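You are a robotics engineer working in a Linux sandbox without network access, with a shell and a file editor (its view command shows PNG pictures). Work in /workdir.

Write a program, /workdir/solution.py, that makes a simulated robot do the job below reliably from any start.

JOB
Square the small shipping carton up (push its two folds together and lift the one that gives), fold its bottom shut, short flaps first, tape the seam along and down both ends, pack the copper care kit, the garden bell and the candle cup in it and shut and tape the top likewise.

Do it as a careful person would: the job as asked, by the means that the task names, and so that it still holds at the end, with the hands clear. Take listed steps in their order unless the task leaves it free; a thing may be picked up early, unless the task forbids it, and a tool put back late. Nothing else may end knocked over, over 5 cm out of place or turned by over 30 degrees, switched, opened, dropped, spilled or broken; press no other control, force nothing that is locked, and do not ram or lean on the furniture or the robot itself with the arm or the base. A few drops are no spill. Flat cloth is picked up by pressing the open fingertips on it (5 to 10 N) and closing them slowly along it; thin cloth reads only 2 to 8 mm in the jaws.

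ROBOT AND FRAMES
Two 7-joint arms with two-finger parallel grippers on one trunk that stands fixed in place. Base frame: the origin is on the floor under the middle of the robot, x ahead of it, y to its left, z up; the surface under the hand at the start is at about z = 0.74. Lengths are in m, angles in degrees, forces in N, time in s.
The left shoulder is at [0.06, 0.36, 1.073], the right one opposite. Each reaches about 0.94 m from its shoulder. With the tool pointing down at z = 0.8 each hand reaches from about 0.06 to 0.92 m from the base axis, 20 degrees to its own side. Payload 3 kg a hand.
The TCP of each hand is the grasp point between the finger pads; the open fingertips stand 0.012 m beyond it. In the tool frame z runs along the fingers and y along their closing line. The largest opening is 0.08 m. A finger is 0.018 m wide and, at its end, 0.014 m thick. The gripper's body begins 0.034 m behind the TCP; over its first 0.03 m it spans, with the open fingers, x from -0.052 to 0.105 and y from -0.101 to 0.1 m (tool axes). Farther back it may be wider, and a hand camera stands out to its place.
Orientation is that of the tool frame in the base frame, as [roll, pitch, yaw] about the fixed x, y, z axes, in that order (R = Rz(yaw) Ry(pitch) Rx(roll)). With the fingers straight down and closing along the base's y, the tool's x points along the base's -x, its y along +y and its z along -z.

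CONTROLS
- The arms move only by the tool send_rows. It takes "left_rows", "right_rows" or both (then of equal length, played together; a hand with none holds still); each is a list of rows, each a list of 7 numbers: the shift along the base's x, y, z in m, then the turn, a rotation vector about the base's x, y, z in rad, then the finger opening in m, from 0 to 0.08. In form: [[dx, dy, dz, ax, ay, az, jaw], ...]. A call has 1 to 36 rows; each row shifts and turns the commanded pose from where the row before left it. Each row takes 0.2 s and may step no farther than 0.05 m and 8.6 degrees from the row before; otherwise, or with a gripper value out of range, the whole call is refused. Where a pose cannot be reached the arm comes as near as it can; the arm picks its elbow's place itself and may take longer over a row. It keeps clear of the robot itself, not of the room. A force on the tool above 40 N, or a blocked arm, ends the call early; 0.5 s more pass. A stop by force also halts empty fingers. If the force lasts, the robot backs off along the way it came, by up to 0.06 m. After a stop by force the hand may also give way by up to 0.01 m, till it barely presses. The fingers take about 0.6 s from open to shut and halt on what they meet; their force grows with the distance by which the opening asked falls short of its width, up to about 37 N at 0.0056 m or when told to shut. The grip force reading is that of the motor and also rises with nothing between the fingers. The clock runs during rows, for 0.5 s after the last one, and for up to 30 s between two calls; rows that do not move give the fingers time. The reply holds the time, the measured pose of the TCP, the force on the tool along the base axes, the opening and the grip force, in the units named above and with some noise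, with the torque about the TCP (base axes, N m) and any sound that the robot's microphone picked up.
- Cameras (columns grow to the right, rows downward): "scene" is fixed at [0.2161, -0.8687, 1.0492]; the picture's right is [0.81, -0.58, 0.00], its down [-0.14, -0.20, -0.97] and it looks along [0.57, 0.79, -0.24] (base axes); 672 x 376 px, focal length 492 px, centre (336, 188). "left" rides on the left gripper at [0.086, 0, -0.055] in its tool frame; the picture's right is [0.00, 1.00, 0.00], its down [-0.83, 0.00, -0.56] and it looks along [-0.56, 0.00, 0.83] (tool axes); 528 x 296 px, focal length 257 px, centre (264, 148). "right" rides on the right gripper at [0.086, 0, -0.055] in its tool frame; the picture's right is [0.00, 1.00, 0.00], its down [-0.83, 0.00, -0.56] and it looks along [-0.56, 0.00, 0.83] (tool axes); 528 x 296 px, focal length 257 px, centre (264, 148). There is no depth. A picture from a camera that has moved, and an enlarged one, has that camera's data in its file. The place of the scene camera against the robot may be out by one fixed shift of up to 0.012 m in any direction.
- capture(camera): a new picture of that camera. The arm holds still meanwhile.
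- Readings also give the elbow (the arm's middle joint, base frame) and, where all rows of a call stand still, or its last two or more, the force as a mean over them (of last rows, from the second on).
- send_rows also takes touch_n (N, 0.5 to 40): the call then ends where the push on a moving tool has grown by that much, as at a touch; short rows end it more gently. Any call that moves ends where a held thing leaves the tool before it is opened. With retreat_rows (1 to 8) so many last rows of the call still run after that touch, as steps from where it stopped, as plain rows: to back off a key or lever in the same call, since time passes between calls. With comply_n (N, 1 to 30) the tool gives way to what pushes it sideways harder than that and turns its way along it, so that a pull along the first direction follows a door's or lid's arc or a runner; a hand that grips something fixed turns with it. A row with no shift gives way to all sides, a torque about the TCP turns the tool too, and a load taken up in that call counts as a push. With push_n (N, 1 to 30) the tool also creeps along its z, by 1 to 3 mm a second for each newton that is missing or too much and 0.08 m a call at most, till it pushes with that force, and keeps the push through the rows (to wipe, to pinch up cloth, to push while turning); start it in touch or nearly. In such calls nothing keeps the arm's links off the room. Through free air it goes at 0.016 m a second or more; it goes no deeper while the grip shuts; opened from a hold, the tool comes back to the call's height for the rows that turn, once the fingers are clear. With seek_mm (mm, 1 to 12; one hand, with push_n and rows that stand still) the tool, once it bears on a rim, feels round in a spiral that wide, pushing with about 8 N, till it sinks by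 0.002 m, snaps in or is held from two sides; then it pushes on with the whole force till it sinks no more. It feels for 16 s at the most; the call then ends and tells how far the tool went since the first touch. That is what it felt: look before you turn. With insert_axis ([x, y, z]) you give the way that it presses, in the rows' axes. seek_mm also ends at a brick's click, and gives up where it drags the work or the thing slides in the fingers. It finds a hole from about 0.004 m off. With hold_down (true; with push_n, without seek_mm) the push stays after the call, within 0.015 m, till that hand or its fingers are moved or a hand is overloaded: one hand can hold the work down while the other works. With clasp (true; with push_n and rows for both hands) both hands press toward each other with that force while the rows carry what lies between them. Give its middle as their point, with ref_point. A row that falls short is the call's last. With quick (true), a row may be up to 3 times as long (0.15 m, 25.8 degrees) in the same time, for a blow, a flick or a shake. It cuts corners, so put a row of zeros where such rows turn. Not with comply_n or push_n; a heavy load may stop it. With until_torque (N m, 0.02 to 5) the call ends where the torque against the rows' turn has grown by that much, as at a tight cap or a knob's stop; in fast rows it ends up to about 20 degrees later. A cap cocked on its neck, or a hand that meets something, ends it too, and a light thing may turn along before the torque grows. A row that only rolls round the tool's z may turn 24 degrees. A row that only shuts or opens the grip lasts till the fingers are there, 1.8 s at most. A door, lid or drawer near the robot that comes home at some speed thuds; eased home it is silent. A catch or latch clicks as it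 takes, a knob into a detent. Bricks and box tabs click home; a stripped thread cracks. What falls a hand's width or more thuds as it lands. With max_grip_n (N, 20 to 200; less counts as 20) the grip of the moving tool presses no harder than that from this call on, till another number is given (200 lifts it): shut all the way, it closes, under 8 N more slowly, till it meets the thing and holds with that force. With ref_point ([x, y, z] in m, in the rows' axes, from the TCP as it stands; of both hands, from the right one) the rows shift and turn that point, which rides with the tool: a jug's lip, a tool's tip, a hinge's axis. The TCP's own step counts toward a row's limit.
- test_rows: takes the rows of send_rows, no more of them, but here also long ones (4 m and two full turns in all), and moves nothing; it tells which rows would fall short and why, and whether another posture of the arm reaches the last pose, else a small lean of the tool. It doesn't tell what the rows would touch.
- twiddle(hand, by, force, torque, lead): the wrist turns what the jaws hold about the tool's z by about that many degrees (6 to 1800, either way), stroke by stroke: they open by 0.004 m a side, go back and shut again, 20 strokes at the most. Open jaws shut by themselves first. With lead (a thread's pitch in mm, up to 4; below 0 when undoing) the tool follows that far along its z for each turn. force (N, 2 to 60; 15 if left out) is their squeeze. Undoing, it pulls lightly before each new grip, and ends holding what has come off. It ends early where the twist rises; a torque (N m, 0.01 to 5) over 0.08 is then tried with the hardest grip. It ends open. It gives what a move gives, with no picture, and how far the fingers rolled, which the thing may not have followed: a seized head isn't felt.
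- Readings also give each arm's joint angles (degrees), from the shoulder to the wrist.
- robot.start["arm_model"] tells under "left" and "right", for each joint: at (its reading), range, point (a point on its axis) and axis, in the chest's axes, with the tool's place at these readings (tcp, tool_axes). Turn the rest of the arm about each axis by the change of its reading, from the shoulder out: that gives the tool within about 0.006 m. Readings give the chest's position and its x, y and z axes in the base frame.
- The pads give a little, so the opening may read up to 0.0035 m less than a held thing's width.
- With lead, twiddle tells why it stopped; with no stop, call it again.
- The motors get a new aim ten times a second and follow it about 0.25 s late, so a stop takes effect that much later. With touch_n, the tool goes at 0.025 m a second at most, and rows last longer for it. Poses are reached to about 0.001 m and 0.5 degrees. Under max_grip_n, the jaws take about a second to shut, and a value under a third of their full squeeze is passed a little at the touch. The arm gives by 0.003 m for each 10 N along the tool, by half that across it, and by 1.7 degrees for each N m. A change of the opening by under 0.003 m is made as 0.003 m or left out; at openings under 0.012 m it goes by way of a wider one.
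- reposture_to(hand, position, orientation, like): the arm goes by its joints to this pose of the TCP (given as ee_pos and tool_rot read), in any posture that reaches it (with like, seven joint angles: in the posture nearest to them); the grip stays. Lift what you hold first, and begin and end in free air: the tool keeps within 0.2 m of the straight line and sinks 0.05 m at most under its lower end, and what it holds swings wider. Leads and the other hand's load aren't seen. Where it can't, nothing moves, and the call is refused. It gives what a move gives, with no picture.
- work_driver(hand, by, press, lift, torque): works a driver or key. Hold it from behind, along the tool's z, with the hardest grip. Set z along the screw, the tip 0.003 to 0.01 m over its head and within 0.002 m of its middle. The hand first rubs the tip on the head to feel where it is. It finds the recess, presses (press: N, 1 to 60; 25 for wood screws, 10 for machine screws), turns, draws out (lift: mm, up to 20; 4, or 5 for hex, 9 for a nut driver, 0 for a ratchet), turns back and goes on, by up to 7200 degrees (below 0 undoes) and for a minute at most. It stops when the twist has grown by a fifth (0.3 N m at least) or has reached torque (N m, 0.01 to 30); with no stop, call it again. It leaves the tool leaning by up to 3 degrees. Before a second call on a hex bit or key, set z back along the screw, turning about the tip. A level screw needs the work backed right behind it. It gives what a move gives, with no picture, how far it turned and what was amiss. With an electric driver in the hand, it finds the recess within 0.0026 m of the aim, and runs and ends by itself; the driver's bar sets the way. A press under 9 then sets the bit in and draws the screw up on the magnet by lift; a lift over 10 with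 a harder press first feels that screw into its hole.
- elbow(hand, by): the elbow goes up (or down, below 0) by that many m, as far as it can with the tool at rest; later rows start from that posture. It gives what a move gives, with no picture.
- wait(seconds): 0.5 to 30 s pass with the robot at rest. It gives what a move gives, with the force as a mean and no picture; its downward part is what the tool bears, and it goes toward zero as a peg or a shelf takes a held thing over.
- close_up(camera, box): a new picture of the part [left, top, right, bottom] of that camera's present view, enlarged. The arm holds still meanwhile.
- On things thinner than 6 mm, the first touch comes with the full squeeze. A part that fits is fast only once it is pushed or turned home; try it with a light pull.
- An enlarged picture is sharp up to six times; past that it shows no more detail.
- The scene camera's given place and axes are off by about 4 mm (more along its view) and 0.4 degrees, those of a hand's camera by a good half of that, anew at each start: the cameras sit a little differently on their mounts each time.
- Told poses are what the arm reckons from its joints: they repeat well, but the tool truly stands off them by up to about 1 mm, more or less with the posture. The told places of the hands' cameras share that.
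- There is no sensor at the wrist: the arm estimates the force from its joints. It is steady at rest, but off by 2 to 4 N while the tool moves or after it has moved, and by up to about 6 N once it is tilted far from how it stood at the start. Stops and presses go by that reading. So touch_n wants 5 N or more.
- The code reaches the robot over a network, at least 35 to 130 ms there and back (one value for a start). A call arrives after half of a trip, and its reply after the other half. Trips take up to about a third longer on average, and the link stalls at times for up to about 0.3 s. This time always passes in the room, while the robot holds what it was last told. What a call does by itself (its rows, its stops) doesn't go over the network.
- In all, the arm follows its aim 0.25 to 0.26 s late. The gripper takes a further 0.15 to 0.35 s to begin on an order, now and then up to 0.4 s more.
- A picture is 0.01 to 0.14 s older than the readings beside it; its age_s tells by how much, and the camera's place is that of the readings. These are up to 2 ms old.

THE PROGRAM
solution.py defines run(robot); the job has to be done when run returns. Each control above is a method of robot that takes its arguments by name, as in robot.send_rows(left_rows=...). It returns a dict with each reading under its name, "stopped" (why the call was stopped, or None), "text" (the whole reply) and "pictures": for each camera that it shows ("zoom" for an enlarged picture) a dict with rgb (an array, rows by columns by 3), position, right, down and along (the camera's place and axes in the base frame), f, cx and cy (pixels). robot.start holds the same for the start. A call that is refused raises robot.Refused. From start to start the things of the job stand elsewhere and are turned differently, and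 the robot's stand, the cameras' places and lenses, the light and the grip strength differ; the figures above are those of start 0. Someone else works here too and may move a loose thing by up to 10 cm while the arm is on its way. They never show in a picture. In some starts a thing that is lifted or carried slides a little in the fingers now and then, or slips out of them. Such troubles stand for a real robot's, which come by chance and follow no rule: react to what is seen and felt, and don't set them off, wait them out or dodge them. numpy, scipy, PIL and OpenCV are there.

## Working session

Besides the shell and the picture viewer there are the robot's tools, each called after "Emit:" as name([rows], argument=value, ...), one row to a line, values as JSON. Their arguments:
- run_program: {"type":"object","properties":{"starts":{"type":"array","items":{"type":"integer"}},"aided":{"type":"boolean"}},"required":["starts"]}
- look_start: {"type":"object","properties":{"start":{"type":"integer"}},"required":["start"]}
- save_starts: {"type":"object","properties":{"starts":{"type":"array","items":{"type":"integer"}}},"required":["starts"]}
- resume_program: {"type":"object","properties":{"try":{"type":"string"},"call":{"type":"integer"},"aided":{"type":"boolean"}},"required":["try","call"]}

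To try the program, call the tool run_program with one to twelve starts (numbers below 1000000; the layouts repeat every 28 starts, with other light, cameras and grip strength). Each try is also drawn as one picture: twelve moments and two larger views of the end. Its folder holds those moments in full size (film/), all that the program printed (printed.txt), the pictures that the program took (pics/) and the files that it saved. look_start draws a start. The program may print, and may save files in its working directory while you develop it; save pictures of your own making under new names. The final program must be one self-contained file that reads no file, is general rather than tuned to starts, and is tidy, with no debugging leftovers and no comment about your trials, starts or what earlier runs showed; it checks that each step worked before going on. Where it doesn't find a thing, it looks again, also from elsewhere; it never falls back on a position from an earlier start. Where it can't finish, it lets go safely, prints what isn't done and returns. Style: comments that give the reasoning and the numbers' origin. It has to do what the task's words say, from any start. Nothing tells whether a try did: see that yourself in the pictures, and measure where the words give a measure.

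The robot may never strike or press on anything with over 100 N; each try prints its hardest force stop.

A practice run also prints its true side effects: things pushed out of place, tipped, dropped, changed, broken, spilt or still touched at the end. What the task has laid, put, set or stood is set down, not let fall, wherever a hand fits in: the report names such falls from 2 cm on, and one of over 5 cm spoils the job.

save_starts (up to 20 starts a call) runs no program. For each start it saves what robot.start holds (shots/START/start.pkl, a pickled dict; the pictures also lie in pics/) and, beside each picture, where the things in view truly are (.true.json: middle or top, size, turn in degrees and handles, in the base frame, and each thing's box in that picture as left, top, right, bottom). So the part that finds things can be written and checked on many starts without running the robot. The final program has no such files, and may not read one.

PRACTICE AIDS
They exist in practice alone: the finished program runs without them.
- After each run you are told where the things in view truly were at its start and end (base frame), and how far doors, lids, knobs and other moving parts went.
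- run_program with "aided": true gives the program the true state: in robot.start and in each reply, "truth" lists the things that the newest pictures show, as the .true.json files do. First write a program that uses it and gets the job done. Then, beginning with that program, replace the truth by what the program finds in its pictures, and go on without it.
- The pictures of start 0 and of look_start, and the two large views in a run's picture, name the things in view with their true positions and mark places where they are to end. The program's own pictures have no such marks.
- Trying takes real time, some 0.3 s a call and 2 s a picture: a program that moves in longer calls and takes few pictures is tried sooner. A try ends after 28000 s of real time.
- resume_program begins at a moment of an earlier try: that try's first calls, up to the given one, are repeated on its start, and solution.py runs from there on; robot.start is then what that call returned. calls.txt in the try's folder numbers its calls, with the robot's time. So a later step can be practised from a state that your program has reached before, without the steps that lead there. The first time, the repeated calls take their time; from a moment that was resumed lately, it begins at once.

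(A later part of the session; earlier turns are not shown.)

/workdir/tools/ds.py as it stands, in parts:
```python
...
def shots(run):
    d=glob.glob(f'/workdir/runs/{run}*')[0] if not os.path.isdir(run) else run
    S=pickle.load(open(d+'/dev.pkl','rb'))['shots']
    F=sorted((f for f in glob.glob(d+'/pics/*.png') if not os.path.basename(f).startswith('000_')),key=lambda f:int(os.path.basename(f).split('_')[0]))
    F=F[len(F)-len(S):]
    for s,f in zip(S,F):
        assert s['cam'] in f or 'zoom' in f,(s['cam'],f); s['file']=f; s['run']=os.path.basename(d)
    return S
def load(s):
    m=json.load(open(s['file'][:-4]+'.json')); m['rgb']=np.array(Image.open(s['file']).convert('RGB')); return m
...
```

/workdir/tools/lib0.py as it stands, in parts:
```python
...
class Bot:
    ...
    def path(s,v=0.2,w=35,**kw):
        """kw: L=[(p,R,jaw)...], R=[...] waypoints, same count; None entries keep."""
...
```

```bash
cd /workdir && sed -n 420,610p src/e_job.py; cat src/dev.py; cat tools/build.py; cat tools/ds.py
```

```text
        self.both(pose, [(0.013, 0.087), (0.026, 0.054)], 0.1)
        self.both(pose, [(-0.02, 0.052), (-0.045, 0.03), (-0.053, 0.002), (-0.046, -0.026)], 0.08)
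        self.both(pose, [(-0.05, 0.002), (-0.04, 0.037), (-0.02, 0.062), (-0.02, 0.12)], 0.1)
        self.rest()
        self.look_at_box(self.box._replace(flaps=(*self.box.flaps[:2], -60.0, -60.0)))

    def raise_long_flaps(self):
        """Push the spread flaps 43 degrees past upright. They spring back to lean in a little,
        into the short flaps' way, so they are then nudged out to 20 degrees."""
        self.both_fly(self.at_long_flap, [(-0.1, 0.12)])
        self.eyes.confirm_box(self.eyes.shoot(*HANDS), self.box)
        self.both(self.at_long_flap, [(-0.1, 0.03, 50), (-0.085, 0.005, 60)], 0.15)
        self.both(self.at_long_flap, [(-0.05, 0.012, 60), (-0.03, 0.03, 60), (-0.005, 0.05, 50),
                                      (0.025, 0.04), (0.029, 0.037)], 0.08)
        self.both(self.at_long_flap, [(0.01, 0.05), (-0.03, 0.06), (-0.04, 0.11, 35), (0.008, 0.12, 25)], 0.1)
        self.eyes.find_box(self.eyes.shoot(*HANDS), self.box._replace(flaps=(*self.box.flaps[:2], 7.0, 7.0)))
        self.both(self.at_long_flap, [(0.021, 0.087, 25), (0.034, 0.054, 25), (-0.003, 0.054, 25)], 0.08)
        self.both(self.at_long_flap, [(0.025, 0.06, 25), (0.008, 0.13, 25)], 0.08)
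        self.rest()
        self.look_at_box(self.box._replace(flaps=(*self.box.flaps[:2], -8.0, -8.0)))

    def fold_long_flaps(self):
        """Fold both long flaps flat at once, so that the light box does not tip. After
        10 s they spring back to about 45 degrees, where one hand can cover both."""
        self.both_fly(self.at_long_flap, [(-0.06, 0.12)])
        self.eyes.confirm_box(self.eyes.shoot(*HANDS), self.box)
        self.both(self.at_long_flap, [(-0.045, 0.05)], 0.1)
        if self.both(self.at_long_flap, [(-0.005, 0.05), (0.025, 0.04), (0.045, 0.02)], 0.05, touch=15):
            raise Trouble("a short flap is in the long flaps' way")
        self.both(self.at_long_flap, [(0.05, 0.003), (0.05, 0.0)], 0.025)
        self.arms.wait(10)
        self.both(self.at_long_flap, [(0.045, 0.025), (0.01, 0.05), (-0.03, 0.09)], 0.06)
        self.rest()
        self.look_at_box(self.box._replace(flaps=(90.0, 90.0, 45.0, 45.0)))

    # ----- tape ------------------------------------------------------------------------
    def hold_seam(self):
        """The left hand holds both long flaps down near their near end, a finger on each."""
        def pose(up, jaw):
            return tip_pose(self.box.point(-0.08, 0, up), leaning(self.box.yaw + 180, -30), jaw)

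        self.arms.fly(left=pose(0.1, OPEN))
        self.eyes.confirm_box(self.eyes.shoot(*HANDS), self.box)
        self.arms.move(left=[pose(0.03, OPEN), pose(0.012, 0.07)], speed=0.05)
        self.arms.move(left=[pose(0.003, 0.06), pose(-0.008, 0.06)], speed=0.012)
        self.box = self.eyes.find_box(self.eyes.shoot(*HANDS), self.box._replace(flaps=(90.0,) * 4))

    def take_gun(self):
        arms = self.arms
        gun = self.gun_home
        arms.fly(right=view_pose(gun.p + gun.R @ vec(0.1, 0, 0), azimuth(gun.R[:, 0]) + 60, 25, 0.33))
        gun = self.eyes.find_gun(self.eyes.shoot("right"), gun)
        grasp = Pose(gun.p + gun.R @ GUN_GRIP.p, gun.R @ GUN_GRIP.R, 0.05)
        arms.fly(right=grasp._replace(p=grasp.p + 0.1 * EZ))
        gun = self.gun_home = self.eyes.find_gun(self.eyes.shoot("right"), gun)
        grasp = Pose(gun.p + gun.R @ GUN_GRIP.p, gun.R @ GUN_GRIP.R, 0.05)
        arms.move(right=[grasp._replace(p=grasp.p + up * EZ) for up in (0.06, 0.01)], speed=0.12)
        arms.move(right=grasp, speed=0.03)
        if arms.grip("right", 0.0) < 0.015:
            raise Trouble("the fingers missed the gun")
        self.eyes.shoot("right")
        arms.move(right=arms.shifted("right", 0.12 * EZ), speed=0.06)

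    def put_gun_back(self):
        arms, gun = self.arms, self.gun_home
        grip = self.eyes.find_grip(self.eyes.shoot("right"), GUN_GRIP)
        p, R = gun.p + gun.R @ grip.p, gun.R @ grip.R
        arms.fly(right=[Pose(vec(0.55, -0.4, 1.15)), Pose(p + 0.15 * EZ, R)])
        arms.move(right=Pose(p + 0.012 * EZ), speed=0.1)
        arms.move(right=Pose(p + 0.001 * EZ), speed=0.03)
        arms.grip("right", 0.05)
        arms.move(right=Pose(p + 0.15 * EZ))
        self.rest("right")

    def tape(self):
        """Run the roller up the far wall, along the seam and down the near wall. The tape
        sticks from 4 N on, and rips audibly off the roll as it does."""
        arms, box = self.arms, self.box
        grip, sunk = GUN_GRIP, 0.0

        def roller(along, up, nose=0.0):
            """The roller's axle in the box's directions, from the top of the shut flaps.
            The gun points down, its nose `nose` degrees ahead of the handle."""
            forward = sin(nose) * box.along - cos(nose) * EZ
            R = np.column_stack([forward, np.cross(-box.across, forward), -box.across])
            return Pose(box.point(along, 0, BOARD + up - sunk) + R @ (grip.p - ROLLER_AT), R @ grip.R)

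        def roll(*steps, speed=0.03):
            arms.heard = ""
            arms.move(right=[roller(*step) for step in steps], speed=speed, turn=20)
            return arms.heard

        # Over the far wall the arm would be stretched too far, so the gun comes from the side.
        beside = roller(0.134, -0.051)
        arms.fly(right=[Pose(vec(0.68, -0.42, 1.08)), Pose(vec(0.74, -0.33, 1.1), beside.R),
                        Pose(beside.p - 0.14 * EY - 0.01 * EX)])
        grip = self.eyes.find_grip(self.eyes.shoot("right", "left"), grip)
        roll((0.134, -0.051), speed=0.1)
        # The roller meets the wall at 0.126 m, and the gun gives by 2 mm for each newton.
        # The push has to keep growing, for jaws that were prised open do not spring back.
        heard = roll((0.112, -0.051, -5), speed=0.02)
        heard += roll((0.104, -0.004, -6))
        # The roller is lifted over the edge, where it would catch; the tape bridges the gap.
        heard += roll((0.108, 0.006, -5), (0.108, 0.016, -2), (0.102, 0.015))
        free = arms.force("right")[2]
        for _ in range(4):
            heard += roll((0.1, 0.006), speed=0.015)
            missing = 9 - (arms.force("right")[2] - free)
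            if abs(missing) < 3:
                break
            sunk += missing / 2500        # the flaps and the arm give by 0.4 mm per newton
        heard += roll((0.02, 0.006))
        # The tape now holds the far half, and the left hand moves out of the gun's lane.
        beside = leaning(box.yaw + 90, -40)
        arms.move(left=arms.shifted("left", vec(-0.03, 0, 0.05)))
        arms.fly(left=[arms.shifted("left", 0.1 * EY), tip_pose(box.point(0.02, 0.06, 0.035), beside, 0.06)])
        arms.move(left=tip_pose(box.point(0.02, 0.06, 0.008), beside), speed=0.05)
        arms.move(left=tip_pose(box.point(0.02, 0.06, -0.0075), beside), speed=0.012)
        heard += roll((-0.108, 0.006))
        # Round the near edge the gun swings until it points at the wall, clear of the edge.
        heard += roll((-0.122, 0.007, 15), (-0.131, 0.0, 35), (-0.132, -0.01, 60), (-0.131, -0.016, 82))
        heard += roll((-0.118, -0.016, 82), speed=0.015)
        heard += roll((-0.117, -0.046, 82))
        # Backing off pulls the tape over the blade.
        heard += roll((-0.135, -0.046, 70), (-0.15, -0.046, 45), (-0.19, -0.046, 25), (-0.21, 0.0, 10),
                      (-0.2, 0.07, 10), speed=0.08)
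        arms.move(left=arms.shifted("left", vec(0, 0.05, 0.06)))
        self.rest("left")

    def seal(self):
        self.hold_seam()
        self.take_gun()
        self.tape()
        self.put_gun_back()
        self.look_at_box()

    # ----- packing ---------------------------------------------------------------------
    def pack(self, name):
        arms, how = self.arms, PACKING[name]
        self.look_at_goods()
        good = self.goods[name]
        grasp = self.packing_grasps(good)[0][0]
        self.take(good, grasp)
        arms.move(left=Pose(at_height(arms.aim["left"].p, 1.0)), speed=0.1)
        box = self.box
        goal = Pose(box.centre + how.across * box.across + how.height * EZ, leaning(box.yaw - 90, how.box_lean))
        arms.fly(left=Pose(at_height(goal.p, 1.0), goal.R), speed=0.15)
        self.eyes.confirm_box(self.eyes.shoot(*HANDS), box)
        arms.move(left=Pose(goal.p + 0.015 * EZ), speed=0.06)
        arms.move(left=goal, speed=0.02)
        arms.grip("left", 0.07)
        arms.move(left=Pose(at_height(goal.p, 1.0)), speed=0.1)
        self.eyes.shoot("left")
        del self.goods[name]

    def pack_goods(self):
        for name in PACKING:
            if name in self.goods:
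                self.pack(name)
        self.rest()
        self.look_at_box()

    def steps(self):
        return [
            ("find the things", self.survey),
            ("move the goods aside", self.park_goods),
            ("slide the carton into place", self.slide_flat),
            ("calibrate the cameras", self.calibrate),
            ("square the carton up", self.square),
            ("stand it up", self.stand_up),
            ("fold the bottom's short flaps", self.fold_short_flaps),
            ("turn the seam toward the robot", lambda: self.swivel(0)),
            ("fold the bottom's long flaps", self.fold_long_flaps),
            ("tape the bottom", self.seal),
            ("turn the box over", self.turn_over),
            ("spread the top's long flaps", self.spread_long_flaps),
            ("pack the goods", self.pack_goods),
            ("raise the top's long flaps", self.raise_long_flaps),
            ("turn the short flaps toward the hands", lambda: self.swivel(90)),
            ("fold the top's short flaps", self.fold_short_flaps),
            ("turn the seam toward the robot", lambda: self.swivel(0)),
            ("fold the top's long flaps", self.fold_long_flaps),
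            ("tape the top", self.seal),
        ]

# ======================= development only =======================
import pickle, base64, traceback, sys
np.set_printoptions(precision=4, suppress=True, linewidth=200)
LOG = open('log.txt', 'w')
def log(*a): print(*a, file=LOG, flush=True)
def fm(v, n=1): return '(' + ' '.join(f'{x:.{n}f}' for x in v) + ')'
class Spy:
    """counts calls, logs readings, keeps the truth"""
    def __init__(s, robot, n0):
        s.r = robot; s.start = robot.start; s.Refused = robot.Refused; s.n = n0; s.truth = {}; s.shots = []; s.step = ''; s.job = None; s.fresh = {}
    def __getattr__(s, name):
        f = getattr(s.r, name)
        def call(**kw):
            s.n += 1
            r = f(**kw)
            fr = sys._getframe(1); who = []
            while fr:
                if isinstance(fr.f_locals.get('self'), Job) and fr.f_code.co_name not in ('both', 'both_fly', '<lambda>'): who.append(f'{fr.f_code.co_name}:{fr.f_lineno}')
                fr = fr.f_back
            who = who[0] if who else ''
            for t in r.get('truth') or []:
                k = t['name'].replace('small shipping carton', 'c').strip(); s.truth[k] = t; s.fresh[k] = s.n
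            if name in ('capture', 'close_up'):
                a = s.job.arms
                s.shots.append(dict(n=s.n, cam=kw['camera'], step=s.step, who=who, truth=r.get('truth'), poses={h: tuple(a.pose(h)) for h in HANDS}))
            elif 'left_ee_pos' in r:
                hs = [h for h in HANDS if h + '_rows' in kw or kw.get('hand') == h] or HANDS
                extra = [l for l in r['text'].split('\n') if not l.startswith(('left_', 'right_', 'chest', 'time', 'left joints', 'right joints', 'stops so far'))]
                if name != 'test_rows':
                    log(f"{s.n} [{r['time']:.0f}] {who}", *[f"{h[0].upper()} p{fm(r[h+'_ee_pos'],3)} F{fm(r[h+'_ft_force'],0)} {'T'+fm(r[h+'_torque'],2)+' ' if DEV.get('T') else ''}g{r[h+'_finger_gap']*1000:.1f}{'/%.0f' % r[h+'_grip_force'] if DEV.get('T') else ''} q{fm(r[h+'_joint angles'],0)}" for h in hs], ' | '.join(extra)[:300])
            return r
        return call
NAMES = {'kit': 'copper care kit', 'bell': 'garden bell', 'cup': 'candle cup'}
def true_flat(T):
    t = T['c']; yaw = wrap(t['yaw'] + 180)
    return Flat(at_height(vec(*t['centre']) - 0.075 * heading(yaw), TABLE), yaw)
def true_box(T, guess):
    F = vec(*T['c']['centre']); yaw = guess.yaw + wrap(T['c']['yaw'] - guess.yaw, 180)
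    s = heading(yaw); n = EZ if guess.stance == 'lying' else heading(yaw + 90)
    toleft = -heading(T['c']['yaw'])
    W = {k: vec(*T[f'c {k} wall']['centre']) for k in ('left', 'right', 'back') if f'c {k} wall' in T}
    th = next((T[f'c {k} wall']['now'] if k != 'back' else 180 - T[f'c {k} wall']['now'] for k in W), 90.0)
    sg = np.sign(((next(iter(W.values())) if W else guess.centre + 0.07 * EZ) - F) @ n)
    lp = sg * n * sin(th) - toleft * cos(th)
    cs = [F + HALF_SHORT * lp] + [w + {'left': -HALF_LONG * toleft, 'right': HALF_LONG * toleft, 'back': -HALF_SHORT * lp}[k] for k, w in W.items()]
    c = np.mean(cs, 0); shear = np.degrees(np.arcsin(sg * lp @ s))
    end = 'top' if guess.stance == 'upright' else 'bottom'
    names = ['left', 'right'][::int(np.sign(toleft @ s))] + ['back', 'front'][::int(sg)]
    return Box(guess.stance, at_height(c, TABLE), yaw, shear, tuple(T.get(f'c {w} {end} flap', {}).get('now', g) for w, g in zip(names, guess.flaps)))
def true_good(T, name):
    t = T[NAMES[name]]
    return Good(name, at_height(t['centre'], TABLE), t['yaw'] if name == 'kit' else 0.0, SIZE[name])
def true_gun(T):
    t = T['red tape gun']; return Gun(vec(*t['handles'][0]), rot(EZ, t['yaw']))
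def sbox(b): return f'{b.stance} {fm(b.centre[:2],4)} yaw {b.yaw:.1f} shear {b.shear:.1f} flaps {fm(b.flaps,0)}'
class TruthEyes:
    def __init__(s, robot, arms): s.r = robot; s.arms = arms; s.mount = None
    def shoot(s, *hands): return [s.r.capture(camera=h) for h in hands]
    def need(s, *keys):
        if 'c' not in s.r.truth and keys[0] == 'c':
            s.r.capture(camera='scene')
            if 'c' not in s.r.truth: s.arms.fly(right=view_pose(vec(0.72, -0.25, 0.74), 0, 22, 0.4)); s.shoot('right')
        if any(s.r.n - s.r.fresh.get(k, -99) > 1 for k in keys): s.r.capture(camera='scene')
        for k in keys:
            if s.r.n - s.r.fresh.get(k, -99) > 7: log('   STALE', k)
        return s.r.truth
    def find_table(s, pics): return 0.56, s.find_flat(pics).centre[1] + 0.075 + 0.52
    def find_flat(s, pics, guess=None):
        f = true_flat(s.need('c')); log('   flat', f); return f
    calibrate = find_flat
    def confirm_flat(s, pics, guess): pass
    def confirm_box(s, pics, guess): pass
    def find_box(s, pics, guess):
        s.need('c'); T = {k: t for k, t in s.r.truth.items() if s.r.n - s.r.fresh[k] < 4 or k == 'c'}; b = true_box(T, guess); log('   box', sbox(b), 'tilt', T['c']['tilt']); return b
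    def find_good(s, name, pics, guess=None):
        T = s.need(NAMES[name]); g = true_good(T, name); log('   good', g.name, g.centre, g.yaw, T[NAMES[name]]['tilt']); return g
    def find_gun(s, pics, guess=None):
        if 'red tape gun' not in s.r.truth:
            s.arms.fly(right=view_pose(vec(0.72, -0.6, 0.74), 0, 22, 0.4)); s.shoot('right')
        return true_gun(s.need('red tape gun'))
    def find_grip(s, pics, guess):
        t = s.need('red tape gun')['red tape gun']; p, R, _ = s.arms.pose('right'); G = R @ guess.R.T; o = p - G @ guess.p
        log('   grip H', (G.T @ (vec(*t['handles'][0]) - o) * 1000).round(1), 'C', (G.T @ (vec(*t['centre']) - o) * 1000).round(1)); return guess
def plain(v):
    if hasattr(v, '_fields'): return ('NT', type(v).__name__, [plain(x) for x in v])
    if isinstance(v, dict): return {k: plain(x) for k, x in v.items()}
    return v
def unplain(v):
    if isinstance(v, tuple) and len(v) == 3 and isinstance(v[0], str) and v[0] == 'NT': return globals()[v[1]](*[unplain(x) for x in v[2]])
    if isinstance(v, dict): return {k: unplain(x) for k, x in v.items()}
    return v
if DEV.get('truth'): Eyes = TruthEyes
def run(robot):
    st = pickle.loads(base64.b64decode(DEV['state'])) if DEV.get('state') else None
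    spy = Spy(robot, st['n'] if st else 0); job = spy.job = Job(spy); states = {}
    if st:
        job.__dict__.update(unplain(st['job'])); job.eyes.mount = st['mount']
        for h in HANDS: job.arms.aim[h] = job.arms.aim[h]._replace(jaw=st['jaw'][h])
    try:
        if DEV.get('exp'):
            spy.n = DEV.get('n', spy.n); i = -1; experiment(job, spy)
        for i, (name, step) in enumerate(job.steps()):
            if DEV.get('exp') or st and i < st['i']: continue
            states[i] = dict(i=i, n=spy.n, mount=job.eyes.mount, jaw={h: job.arms.aim[h].jaw for h in HANDS}, job=plain({k: v for k, v in job.__dict__.items() if k not in ('arms', 'eyes')}))
            if i >= DEV.get('stop', 99): break
            spy.step = f'{i} {name}'; log(f'== {i} {name} (call {spy.n})')
            step()
        print('ok', i, 'calls', spy.n)
    except Exception as e:
        print('FAILED', spy.step, 'call', spy.n, repr(e)[:150]); log(traceback.format_exc())
    pickle.dump(dict(states=states, shots=spy.shots), open('dev.pkl', 'wb'))
#!/usr/bin/env python3
"""build.py [truth] [stop=N] [from=RUN:STEP] [final]"""
import sys,glob,pickle,base64,os
os.chdir('/workdir'); a=sys.argv[1:]; DEV={}
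for x in a:
    if x.startswith('stop='): DEV['stop']=int(x[5:])
    elif x.startswith('from='):
        r,i=x[5:].split(':'); d=glob.glob(f'runs/{r}*')[0]; st=pickle.load(open(d+'/dev.pkl','rb'))['states'][int(i)]
        DEV['state']=base64.b64encode(pickle.dumps(st)).decode(); print('resume',os.path.basename(d),'call',st['n'])
    elif x.startswith('exp='): EXP=open(x[4:]).read(); DEV['exp']=True
    elif '=' in x: DEV[x.split('=')[0]]=eval(x.split('=')[1])
    else: DEV[x]=True
s=''.join(open(f).read() for f in sorted(glob.glob('src/[a-y]_*.py')))
if not DEV.get('final'): s+=f'\nDEV={DEV!r}\n'+open('src/dev.py').read()
if DEV.get('exp'): s+=EXP
compile(s,'solution.py','exec'); open('solution.py','w').write(s)
import glob,pickle,json,os,re,numpy as np
from PIL import Image
def shots(run):
    d=glob.glob(f'/workdir/runs/{run}*')[0] if not os.path.isdir(run) else run
    S=pickle.load(open(d+'/dev.pkl','rb'))['shots']
    F=sorted((f for f in glob.glob(d+'/pics/*.png') if not os.path.basename(f).startswith('000_')),key=lambda f:int(os.path.basename(f).split('_')[0]))
    F=F[len(F)-len(S):]
    for s,f in zip(S,F):
        assert s['cam'] in f or 'zoom' in f,(s['cam'],f); s['file']=f; s['run']=os.path.basename(d)
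    return S
def load(s):
    m=json.load(open(s['file'][:-4]+'.json')); m['rgb']=np.array(Image.open(s['file']).convert('RGB')); return m
if __name__=='__main__':
    import sys; from mont import mont
    S=shots(sys.argv[1])
    if len(sys.argv)==2: print(' '.join(f"{s['n']}{s['cam'][0]}" for s in S))
    else:
        T=[s for n in sys.argv[4:] for s in S if s['n']==int(n)]
        mont([s['file'] for s in T],'/workdir/v/a.png',int(sys.argv[2]),float(sys.argv[3]),[f"{s['n']} {s['cam']} {s['who']}" for s in T])
```

```bash
cd /workdir && ls runs | tail -30; head -40 runs/067_start0/log.txt | cut -c1-220; cat runs/067_start0/calls.txt | head -20; ls runs/067_start0 runs/067_start0/pics; cat tools/mont.py
```

```text
049_start17
049_start21
049_start22
049_start25
049_start26
049_start3
049_start5
049_start7
049_start9
050_start13
051_start13
052_start13
053_start13
054_start13
055_start13
056_start13
057_start13
058_start13
059_start13
060_start13
061_start13
062_start13
063_start13
064_start13
065_start13
066_start13
067_start0
067_start17
067_start22
067_start9
== 0 find the things (call 0)
1 [2] survey:422 L p(0.608 0.120 1.197) F(-1 0 1) T(-0.11 -0.11 -0.08) g80.0/0 q(23 15 -2 78 5 98 22) R p(0.609 -0.440 1.197) F(2 -2 -1) T(0.33 0.35 0.07) g80.0/0 q(-4 7 -4 89 -1 96 -8) 
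   flat Flat(centre=array([ 0.728 , -0.3399,  0.74  ]), yaw=100.0)
   flat Flat(centre=array([ 0.728 , -0.3399,  0.74  ]), yaw=100.0)
4 [4] survey:426 R p(0.643 -0.600 1.040) F(2 -2 0) T(0.29 0.15 -0.01) g80.0/0 q(-13 23 -9 90 -1 78 -22) 
   good kit [ 0.596 -0.058  0.74 ] -92.0 0
   good bell [0.69  0.044 0.74 ] 0.0 0
   good cup [ 0.774 -0.06   0.74 ] 0.0 0
== 1 move the goods aside (call 5)
7 [8] take:504 L p(0.690 0.043 0.866) F(0 -0 -1) T(-0.01 -0.07 0.02) g80.0/0 q(34 42 -9 88 8 51 97) 
   good bell [0.69  0.044 0.74 ] 0.0 0
9 [9] take:511 L p(0.690 0.044 0.766) F(0 -0 -1) T(0.04 0.04 -0.04) g80.0/0 q(33 52 -8 86 10 42 96) 
10 [11] take:512 L p(0.690 0.044 0.766) F(-0 -0 -1) T(0.05 0.03 -0.03) g40.8/36 q(33 52 -8 87 10 42 96) 
11 [12] park_goods:536 L p(0.690 0.043 0.834) F(-1 0 0) T(-0.09 -0.23 -0.10) g7.2/0 q(34 44 -9 89 9 47 97) stopped in row 5 (left hand): the held thing left the tool; the commanded pose is now the measured one
Traceback (most recent call last):
  File "solution.py", line 1021, in run
    step()
    ~~~~^^
  File "solution.py", line 536, in park_goods
    arms.move(left=arms.shifted("left", 0.07 * EZ), speed=0.08)
    ~~~~~~~~~^^^^^^^^^^^^^^^^^^^^^^^^^^^^^^^^^^^^^^^^^^^^^^^^^^
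  File "solution.py", line 193, in move
    raise Trouble(reason)
<run_path>.Trouble: stopped in row 5 (left hand): the held thing left the tool; the commanded pose is now the measured one

1 2.0 s send_rows
2 2.0 s capture
3 2.1 s capture
4 4.0 s send_rows
5 4.1 s capture
6 4.2 s test_rows
7 7.6 s send_rows
8 7.6 s capture
9 9.2 s send_rows
10 10.9 s send_rows
11 12.5 s send_rows
runs/067_start0:
calls.txt
dev.pkl
film
film.png
log.txt
pics
printed.txt
solution.py

runs/067_start0/pics:
000_left.json
000_left.png
000_right.json
000_right.png
000_scene.json
000_scene.png
002_left.json
002_left.png
003_right.json
003_right.png
005_right.json
005_right.png
009_left.json
009_left.png
import sys
from PIL import Image, ImageDraw
def mont(files,out,cols=3,scale=1.0,labels=None):
    ims=[Image.open(f).convert('RGB') for f in files]
    w=int(max(i.width for i in ims)*scale);h=int(max(i.height for i in ims)*scale)
    rows=(len(ims)+cols-1)//cols
    M=Image.new('RGB',(w*cols,h*rows))
    for k,i in enumerate(ims):
        i=i.resize((int(i.width*scale),int(i.height*scale)),Image.LANCZOS)
        d=ImageDraw.Draw(i); d.text((3,3),labels[k] if labels else files[k][-28:],fill=(255,255,0))
        M.paste(i,((k%cols)*w,(k//cols)*h))
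    M.save(out)
if __name__=='__main__':
    mont(sys.argv[4:],sys.argv[1],int(sys.argv[2]),float(sys.argv[3]))
```

```bash
cd /workdir && head -40 runs/067_start9/log.txt | cut -c1-220; cat runs/067_start9/calls.txt | head -20; python3 tools/ds.py 067_start22; du -sh runs
```

```text
== 0 find the things (call 0)
1 [2] survey:422 L p(0.610 0.120 1.197) F(1 -1 -1) T(0.18 0.26 -0.10) g80.0/0 q(20 16 2 78 4 98 22) R p(0.609 -0.440 1.196) F(-0 0 -2) T(0.15 0.03 -0.06) g80.0/0 q(-3 7 -5 89 -1 96 -8) 
   flat Flat(centre=array([ 0.7261, -0.2287,  0.74  ]), yaw=73.0)
   flat Flat(centre=array([ 0.7261, -0.2287,  0.74  ]), yaw=73.0)
4 [4] survey:426 R p(0.643 -0.600 1.039) F(-0 0 -0) T(0.22 0.10 -0.08) g80.0/0 q(-12 23 -10 90 -0 78 -22) 
   good kit [0.671 0.113 0.74 ] 24.0 0
   good bell [0.774 0.007 0.74 ] 0.0 0
   good cup [0.554 0.14  0.74 ] 0.0 0
== 1 move the goods aside (call 5)
7 [10] take:504 L p(0.772 0.007 0.865) F(-2 1 -0) T(-0.01 -0.06 0.02) g80.0/0 q(13 50 15 85 -43 20 -138) 
   good bell [0.774 0.007 0.74 ] 0.0 0
9 [12] take:511 L p(0.774 0.007 0.767) F(-0 0 0) T(0.05 0.25 -0.21) g80.0/0 q(16 62 10 77 -46 15 -134) 
10 [14] take:512 L p(0.774 0.007 0.766) F(-0 0 0) T(0.03 0.25 -0.22) g0.0/29 q(16 62 10 78 -46 15 -134) 
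Traceback (most recent call last):
  File "solution.py", line 1021, in run
    step()
    ~~~~^^
  File "solution.py", line 534, in park_goods
    self.take(good, grasp)
    ~~~~~~~~~^^^^^^^^^^^^^
  File "solution.py", line 513, in take
    raise Trouble(f"the fingers missed the {good.name}")
<run_path>.Trouble: the fingers missed the bell

1 2.0 s send_rows
2 2.1 s capture
3 2.2 s capture
4 4.2 s send_rows
5 4.3 s capture
6 4.4 s test_rows
7 10.2 s send_rows
8 10.4 s capture
9 12.0 s send_rows
10 14.0 s send_rows
2l 3r 6l 15l 18l 27l 30l 39l 41r 47r 51l 52r 54l 56l 60r 62r 66l 67r 79l 80r 82l 83r 93l 94r 96l 97r 104l 105r 107l 108r 116l 117r 119l 120r 127l 128r 130l 131r 134l 135r 137r 139r 143r 146r 147l 167r 175l 176r 178l 179r 188l 189r 191l 192r 197l 198r 200l 202l 207l 208r 213l 215l 217l 223l 224r 229l 231l 233l 238l 239r 244l 247l 248r 250l 251r 255l 256r 262l 263r 265l 266r 274l 275r 277l 278r 285l 286r 288l 289r 297l 298r 300l 301r 308l 309r 311l 312r 315l 316r 318r 319s 321r 325r 328r 329l 350r 358l 359r
672M	runs
```

```bash
cd /workdir && python3 tools/mont.py v/a.png 2 1.5 runs/067_start0/pics/009_left.png runs/067_start9/pics/009_left.png runs/067_start0/pics/002_left.png runs/067_start9/pics/002_left.png; ls runs/067_start9/pics; python3 - <<'E'
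import sys; sys.path.insert(0,'tools'); import ds
for r in ('067_start0','067_start9'):
    for s in ds.shots(r):
        for t in s['truth'] or []:
            if 'bell' in t['name']: print(r,s['n'],t)
E
```

```text
000_left.json
000_left.png
000_right.json
000_right.png
000_scene.json
000_scene.png
002_left.json
002_left.png
003_right.json
003_right.png
005_right.json
005_right.png
009_left.json
009_left.png
067_start0 2 {'name': 'garden bell', 'centre': [0.69, 0.044, 0.765], 'size': [0.053, 0.053, 0.051], 'yaw': 49.0, 'tilt': 0, 'foot_top_z': [0.74, 0.791]}
067_start0 3 {'name': 'garden bell', 'centre': [0.69, 0.044, 0.765], 'size': [0.053, 0.053, 0.051], 'yaw': 49.0, 'tilt': 0, 'foot_top_z': [0.74, 0.791]}
067_start0 5 {'name': 'garden bell', 'centre': [0.69, 0.044, 0.765], 'size': [0.053, 0.053, 0.051], 'yaw': 49.0, 'tilt': 0, 'foot_top_z': [0.74, 0.791]}
067_start0 8 {'name': 'garden bell', 'centre': [0.69, 0.044, 0.765], 'size': [0.053, 0.053, 0.051], 'yaw': 49.0, 'tilt': 0, 'foot_top_z': [0.74, 0.791]}
067_start9 2 {'name': 'garden bell', 'centre': [0.774, 0.007, 0.765], 'size': [0.053, 0.053, 0.051], 'yaw': 107.0, 'tilt': 0, 'foot_top_z': [0.74, 0.791]}
067_start9 3 {'name': 'garden bell', 'centre': [0.774, 0.007, 0.765], 'size': [0.053, 0.053, 0.051], 'yaw': 107.0, 'tilt': 0, 'foot_top_z': [0.74, 0.791]}
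067_start9 5 {'name': 'garden bell', 'centre': [0.774, 0.007, 0.765], 'size': [0.053, 0.053, 0.051], 'yaw': 107.0, 'tilt': 0, 'foot_top_z': [0.74, 0.791]}
067_start9 8 {'name': 'garden bell', 'centre': [0.774, 0.007, 0.765], 'size': [0.053, 0.053, 0.051], 'yaw': 107.0, 'tilt': 0, 'foot_top_z': [0.74, 0.791]}
```

View /workdir/v/a.png

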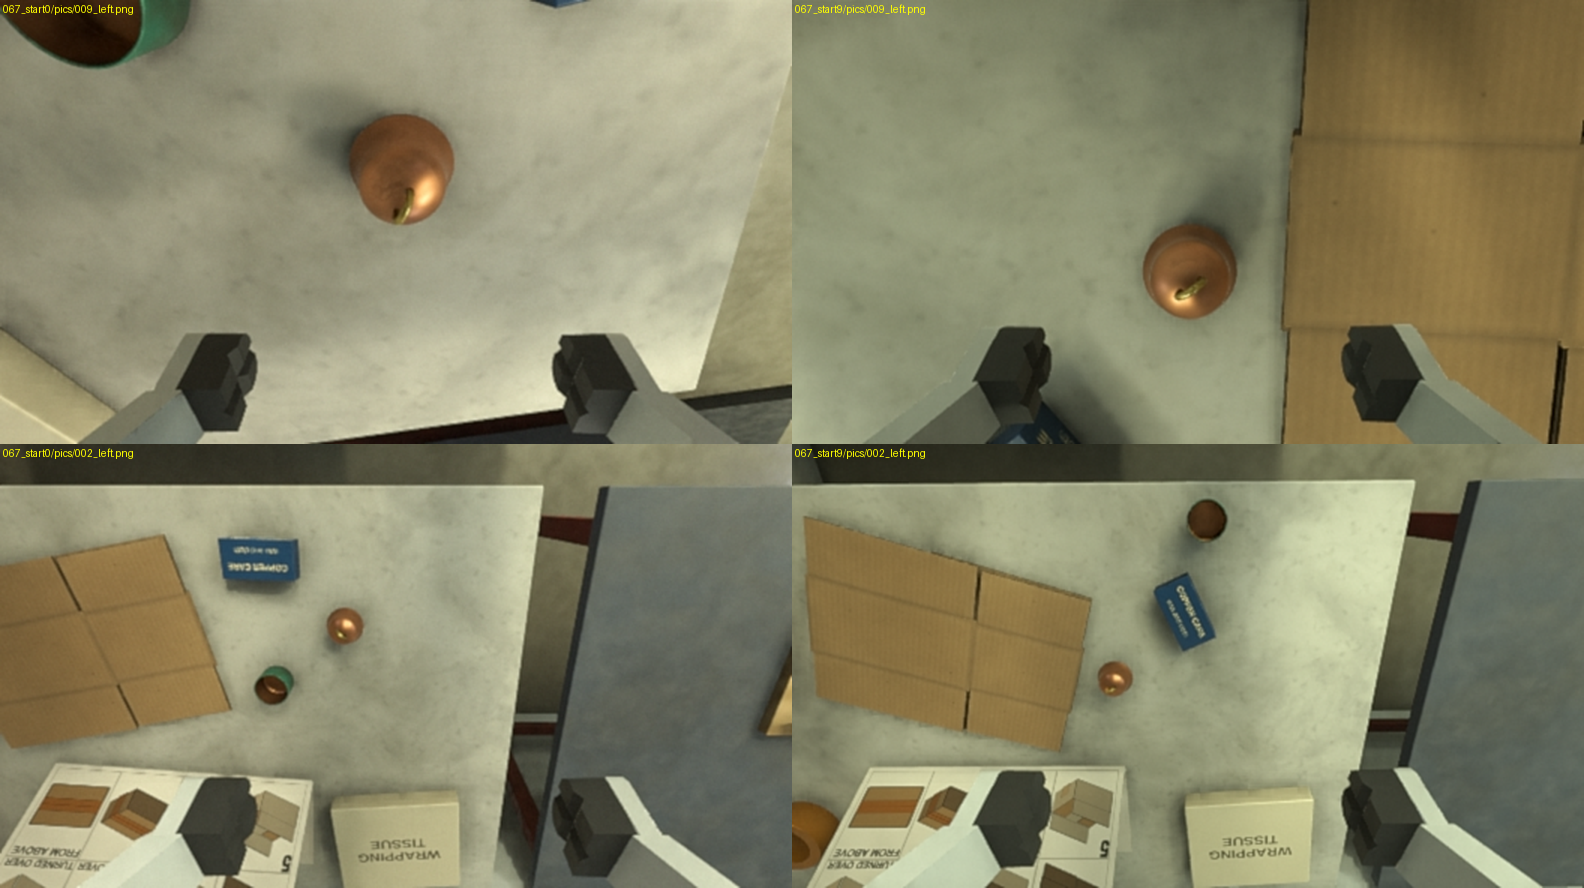

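```bash
cd /workdir && python3 - <<'E'
import sys,json,glob; sys.path.insert(0,'tools'); import ds
from PIL import Image
import numpy as np
crops=[]
for k in (0,3,9,13,22,5):
    f=f'shots/{k}/pics/000_scene.png'
    t=json.load(open(f[:-4]+'.true.json'))
    T=t if isinstance(t,list) else t.get('things',t)
    for x in T:
        if 'bell' in x['name']:
            b=x.get('box'); 
            cx,cy=(b[0]+b[2])/2,(b[1]+b[3])/2
            crops.append(Image.open(f).crop((int(cx-24),int(cy-24),int(cx+24),int(cy+24))).resize((288,288),Image.BICUBIC))
M=Image.new('RGB',(288*len(crops),288))
for i,c in enumerate(crops): M.paste(c,(288*i,0))
M.save('v/b.png')
E
python3 tools/ds.py 067_start22 4 0.75 6 15 18 27 30 39 200 202 213 215 217 223 229 231 233 238
```

```text
(no output)
```

View /workdir/v/a.png

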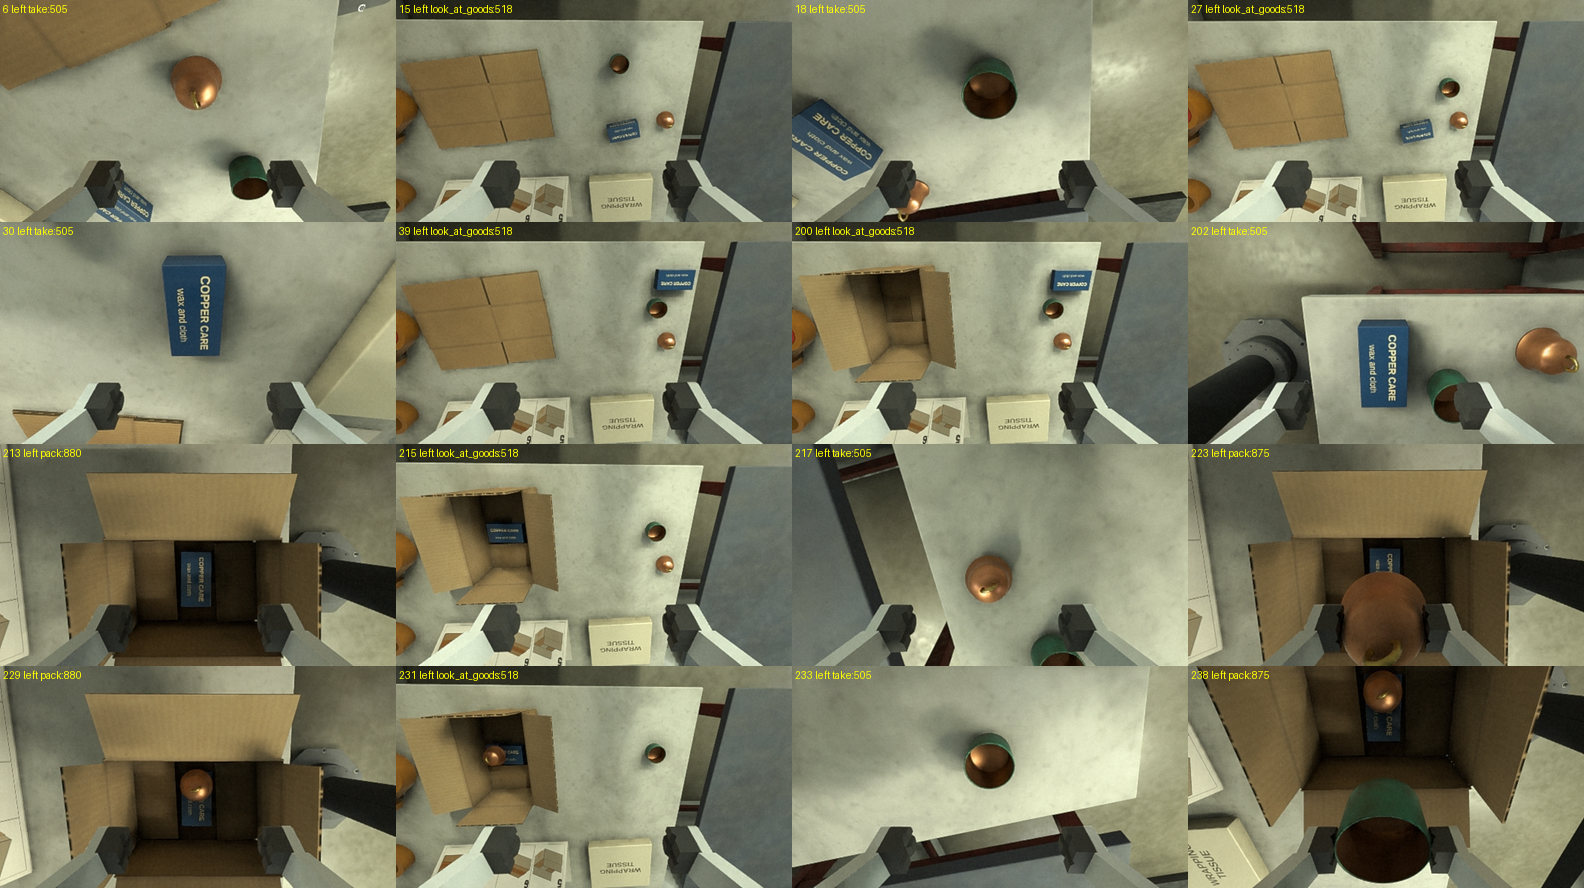

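View /workdir/v/b.png

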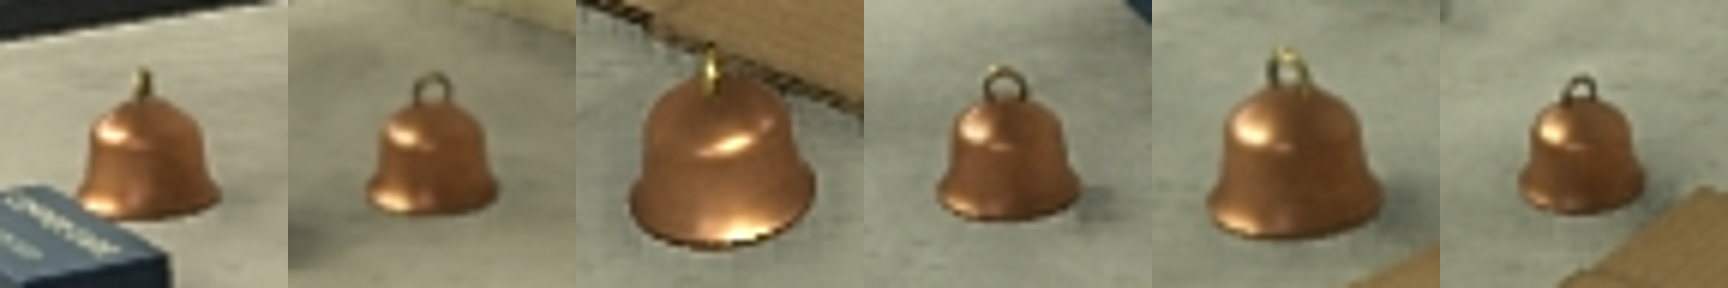

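```bash
cd /workdir && python3 tools/ds.py 067_start22 3 1.0 2 3 41 47 51 52 54 56 60 62 66 67 79 80 82
```

```text
(no output)
```

View /workdir/v/a.png

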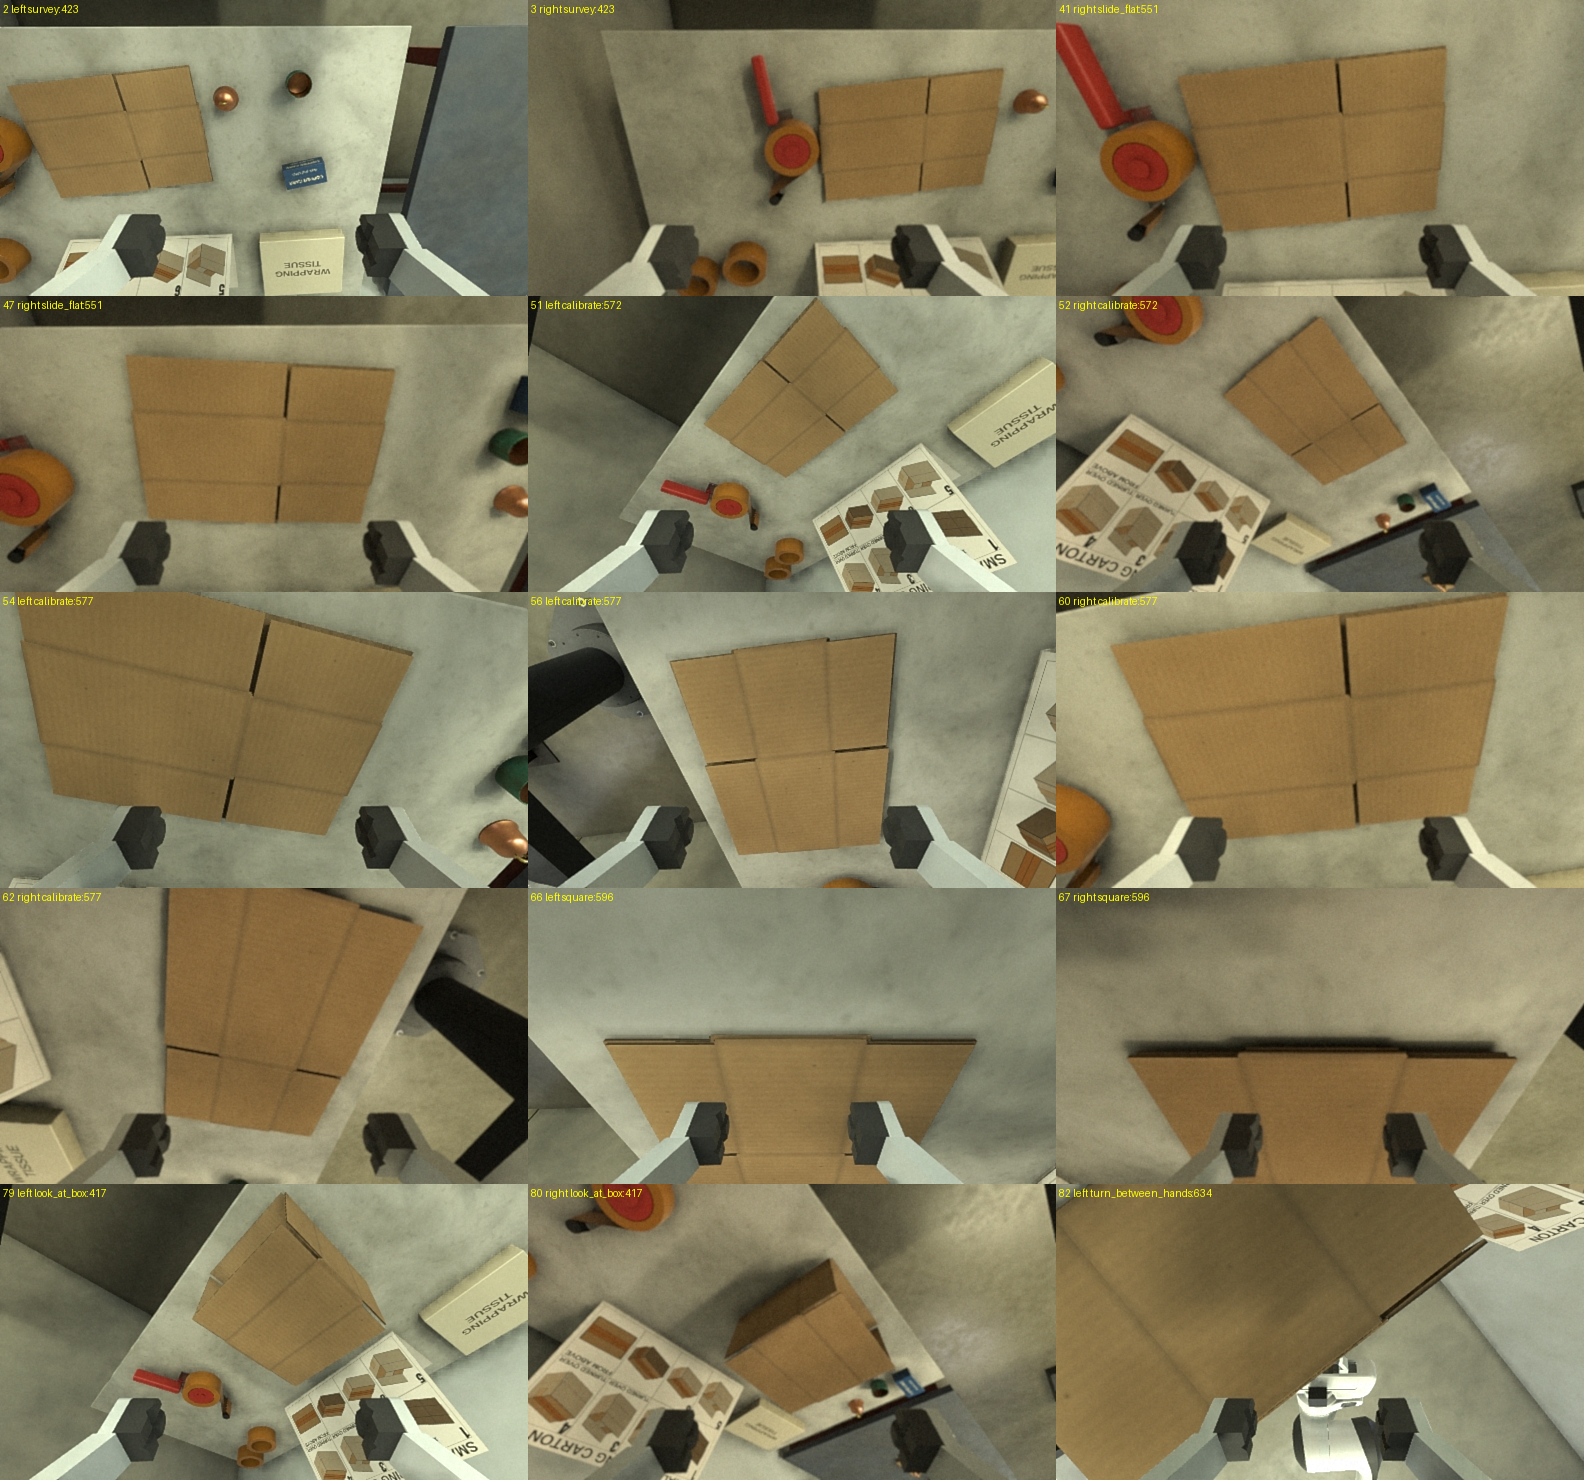

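```bash
cd /workdir && python3 tools/ds.py 067_start22 4 0.8 93 94 96 97 104 105 107 108 116 117 119 120 127 128 130 131 134 135 137 139 143 146 147 167 175 176 178 179
```

```text
(no output)
```

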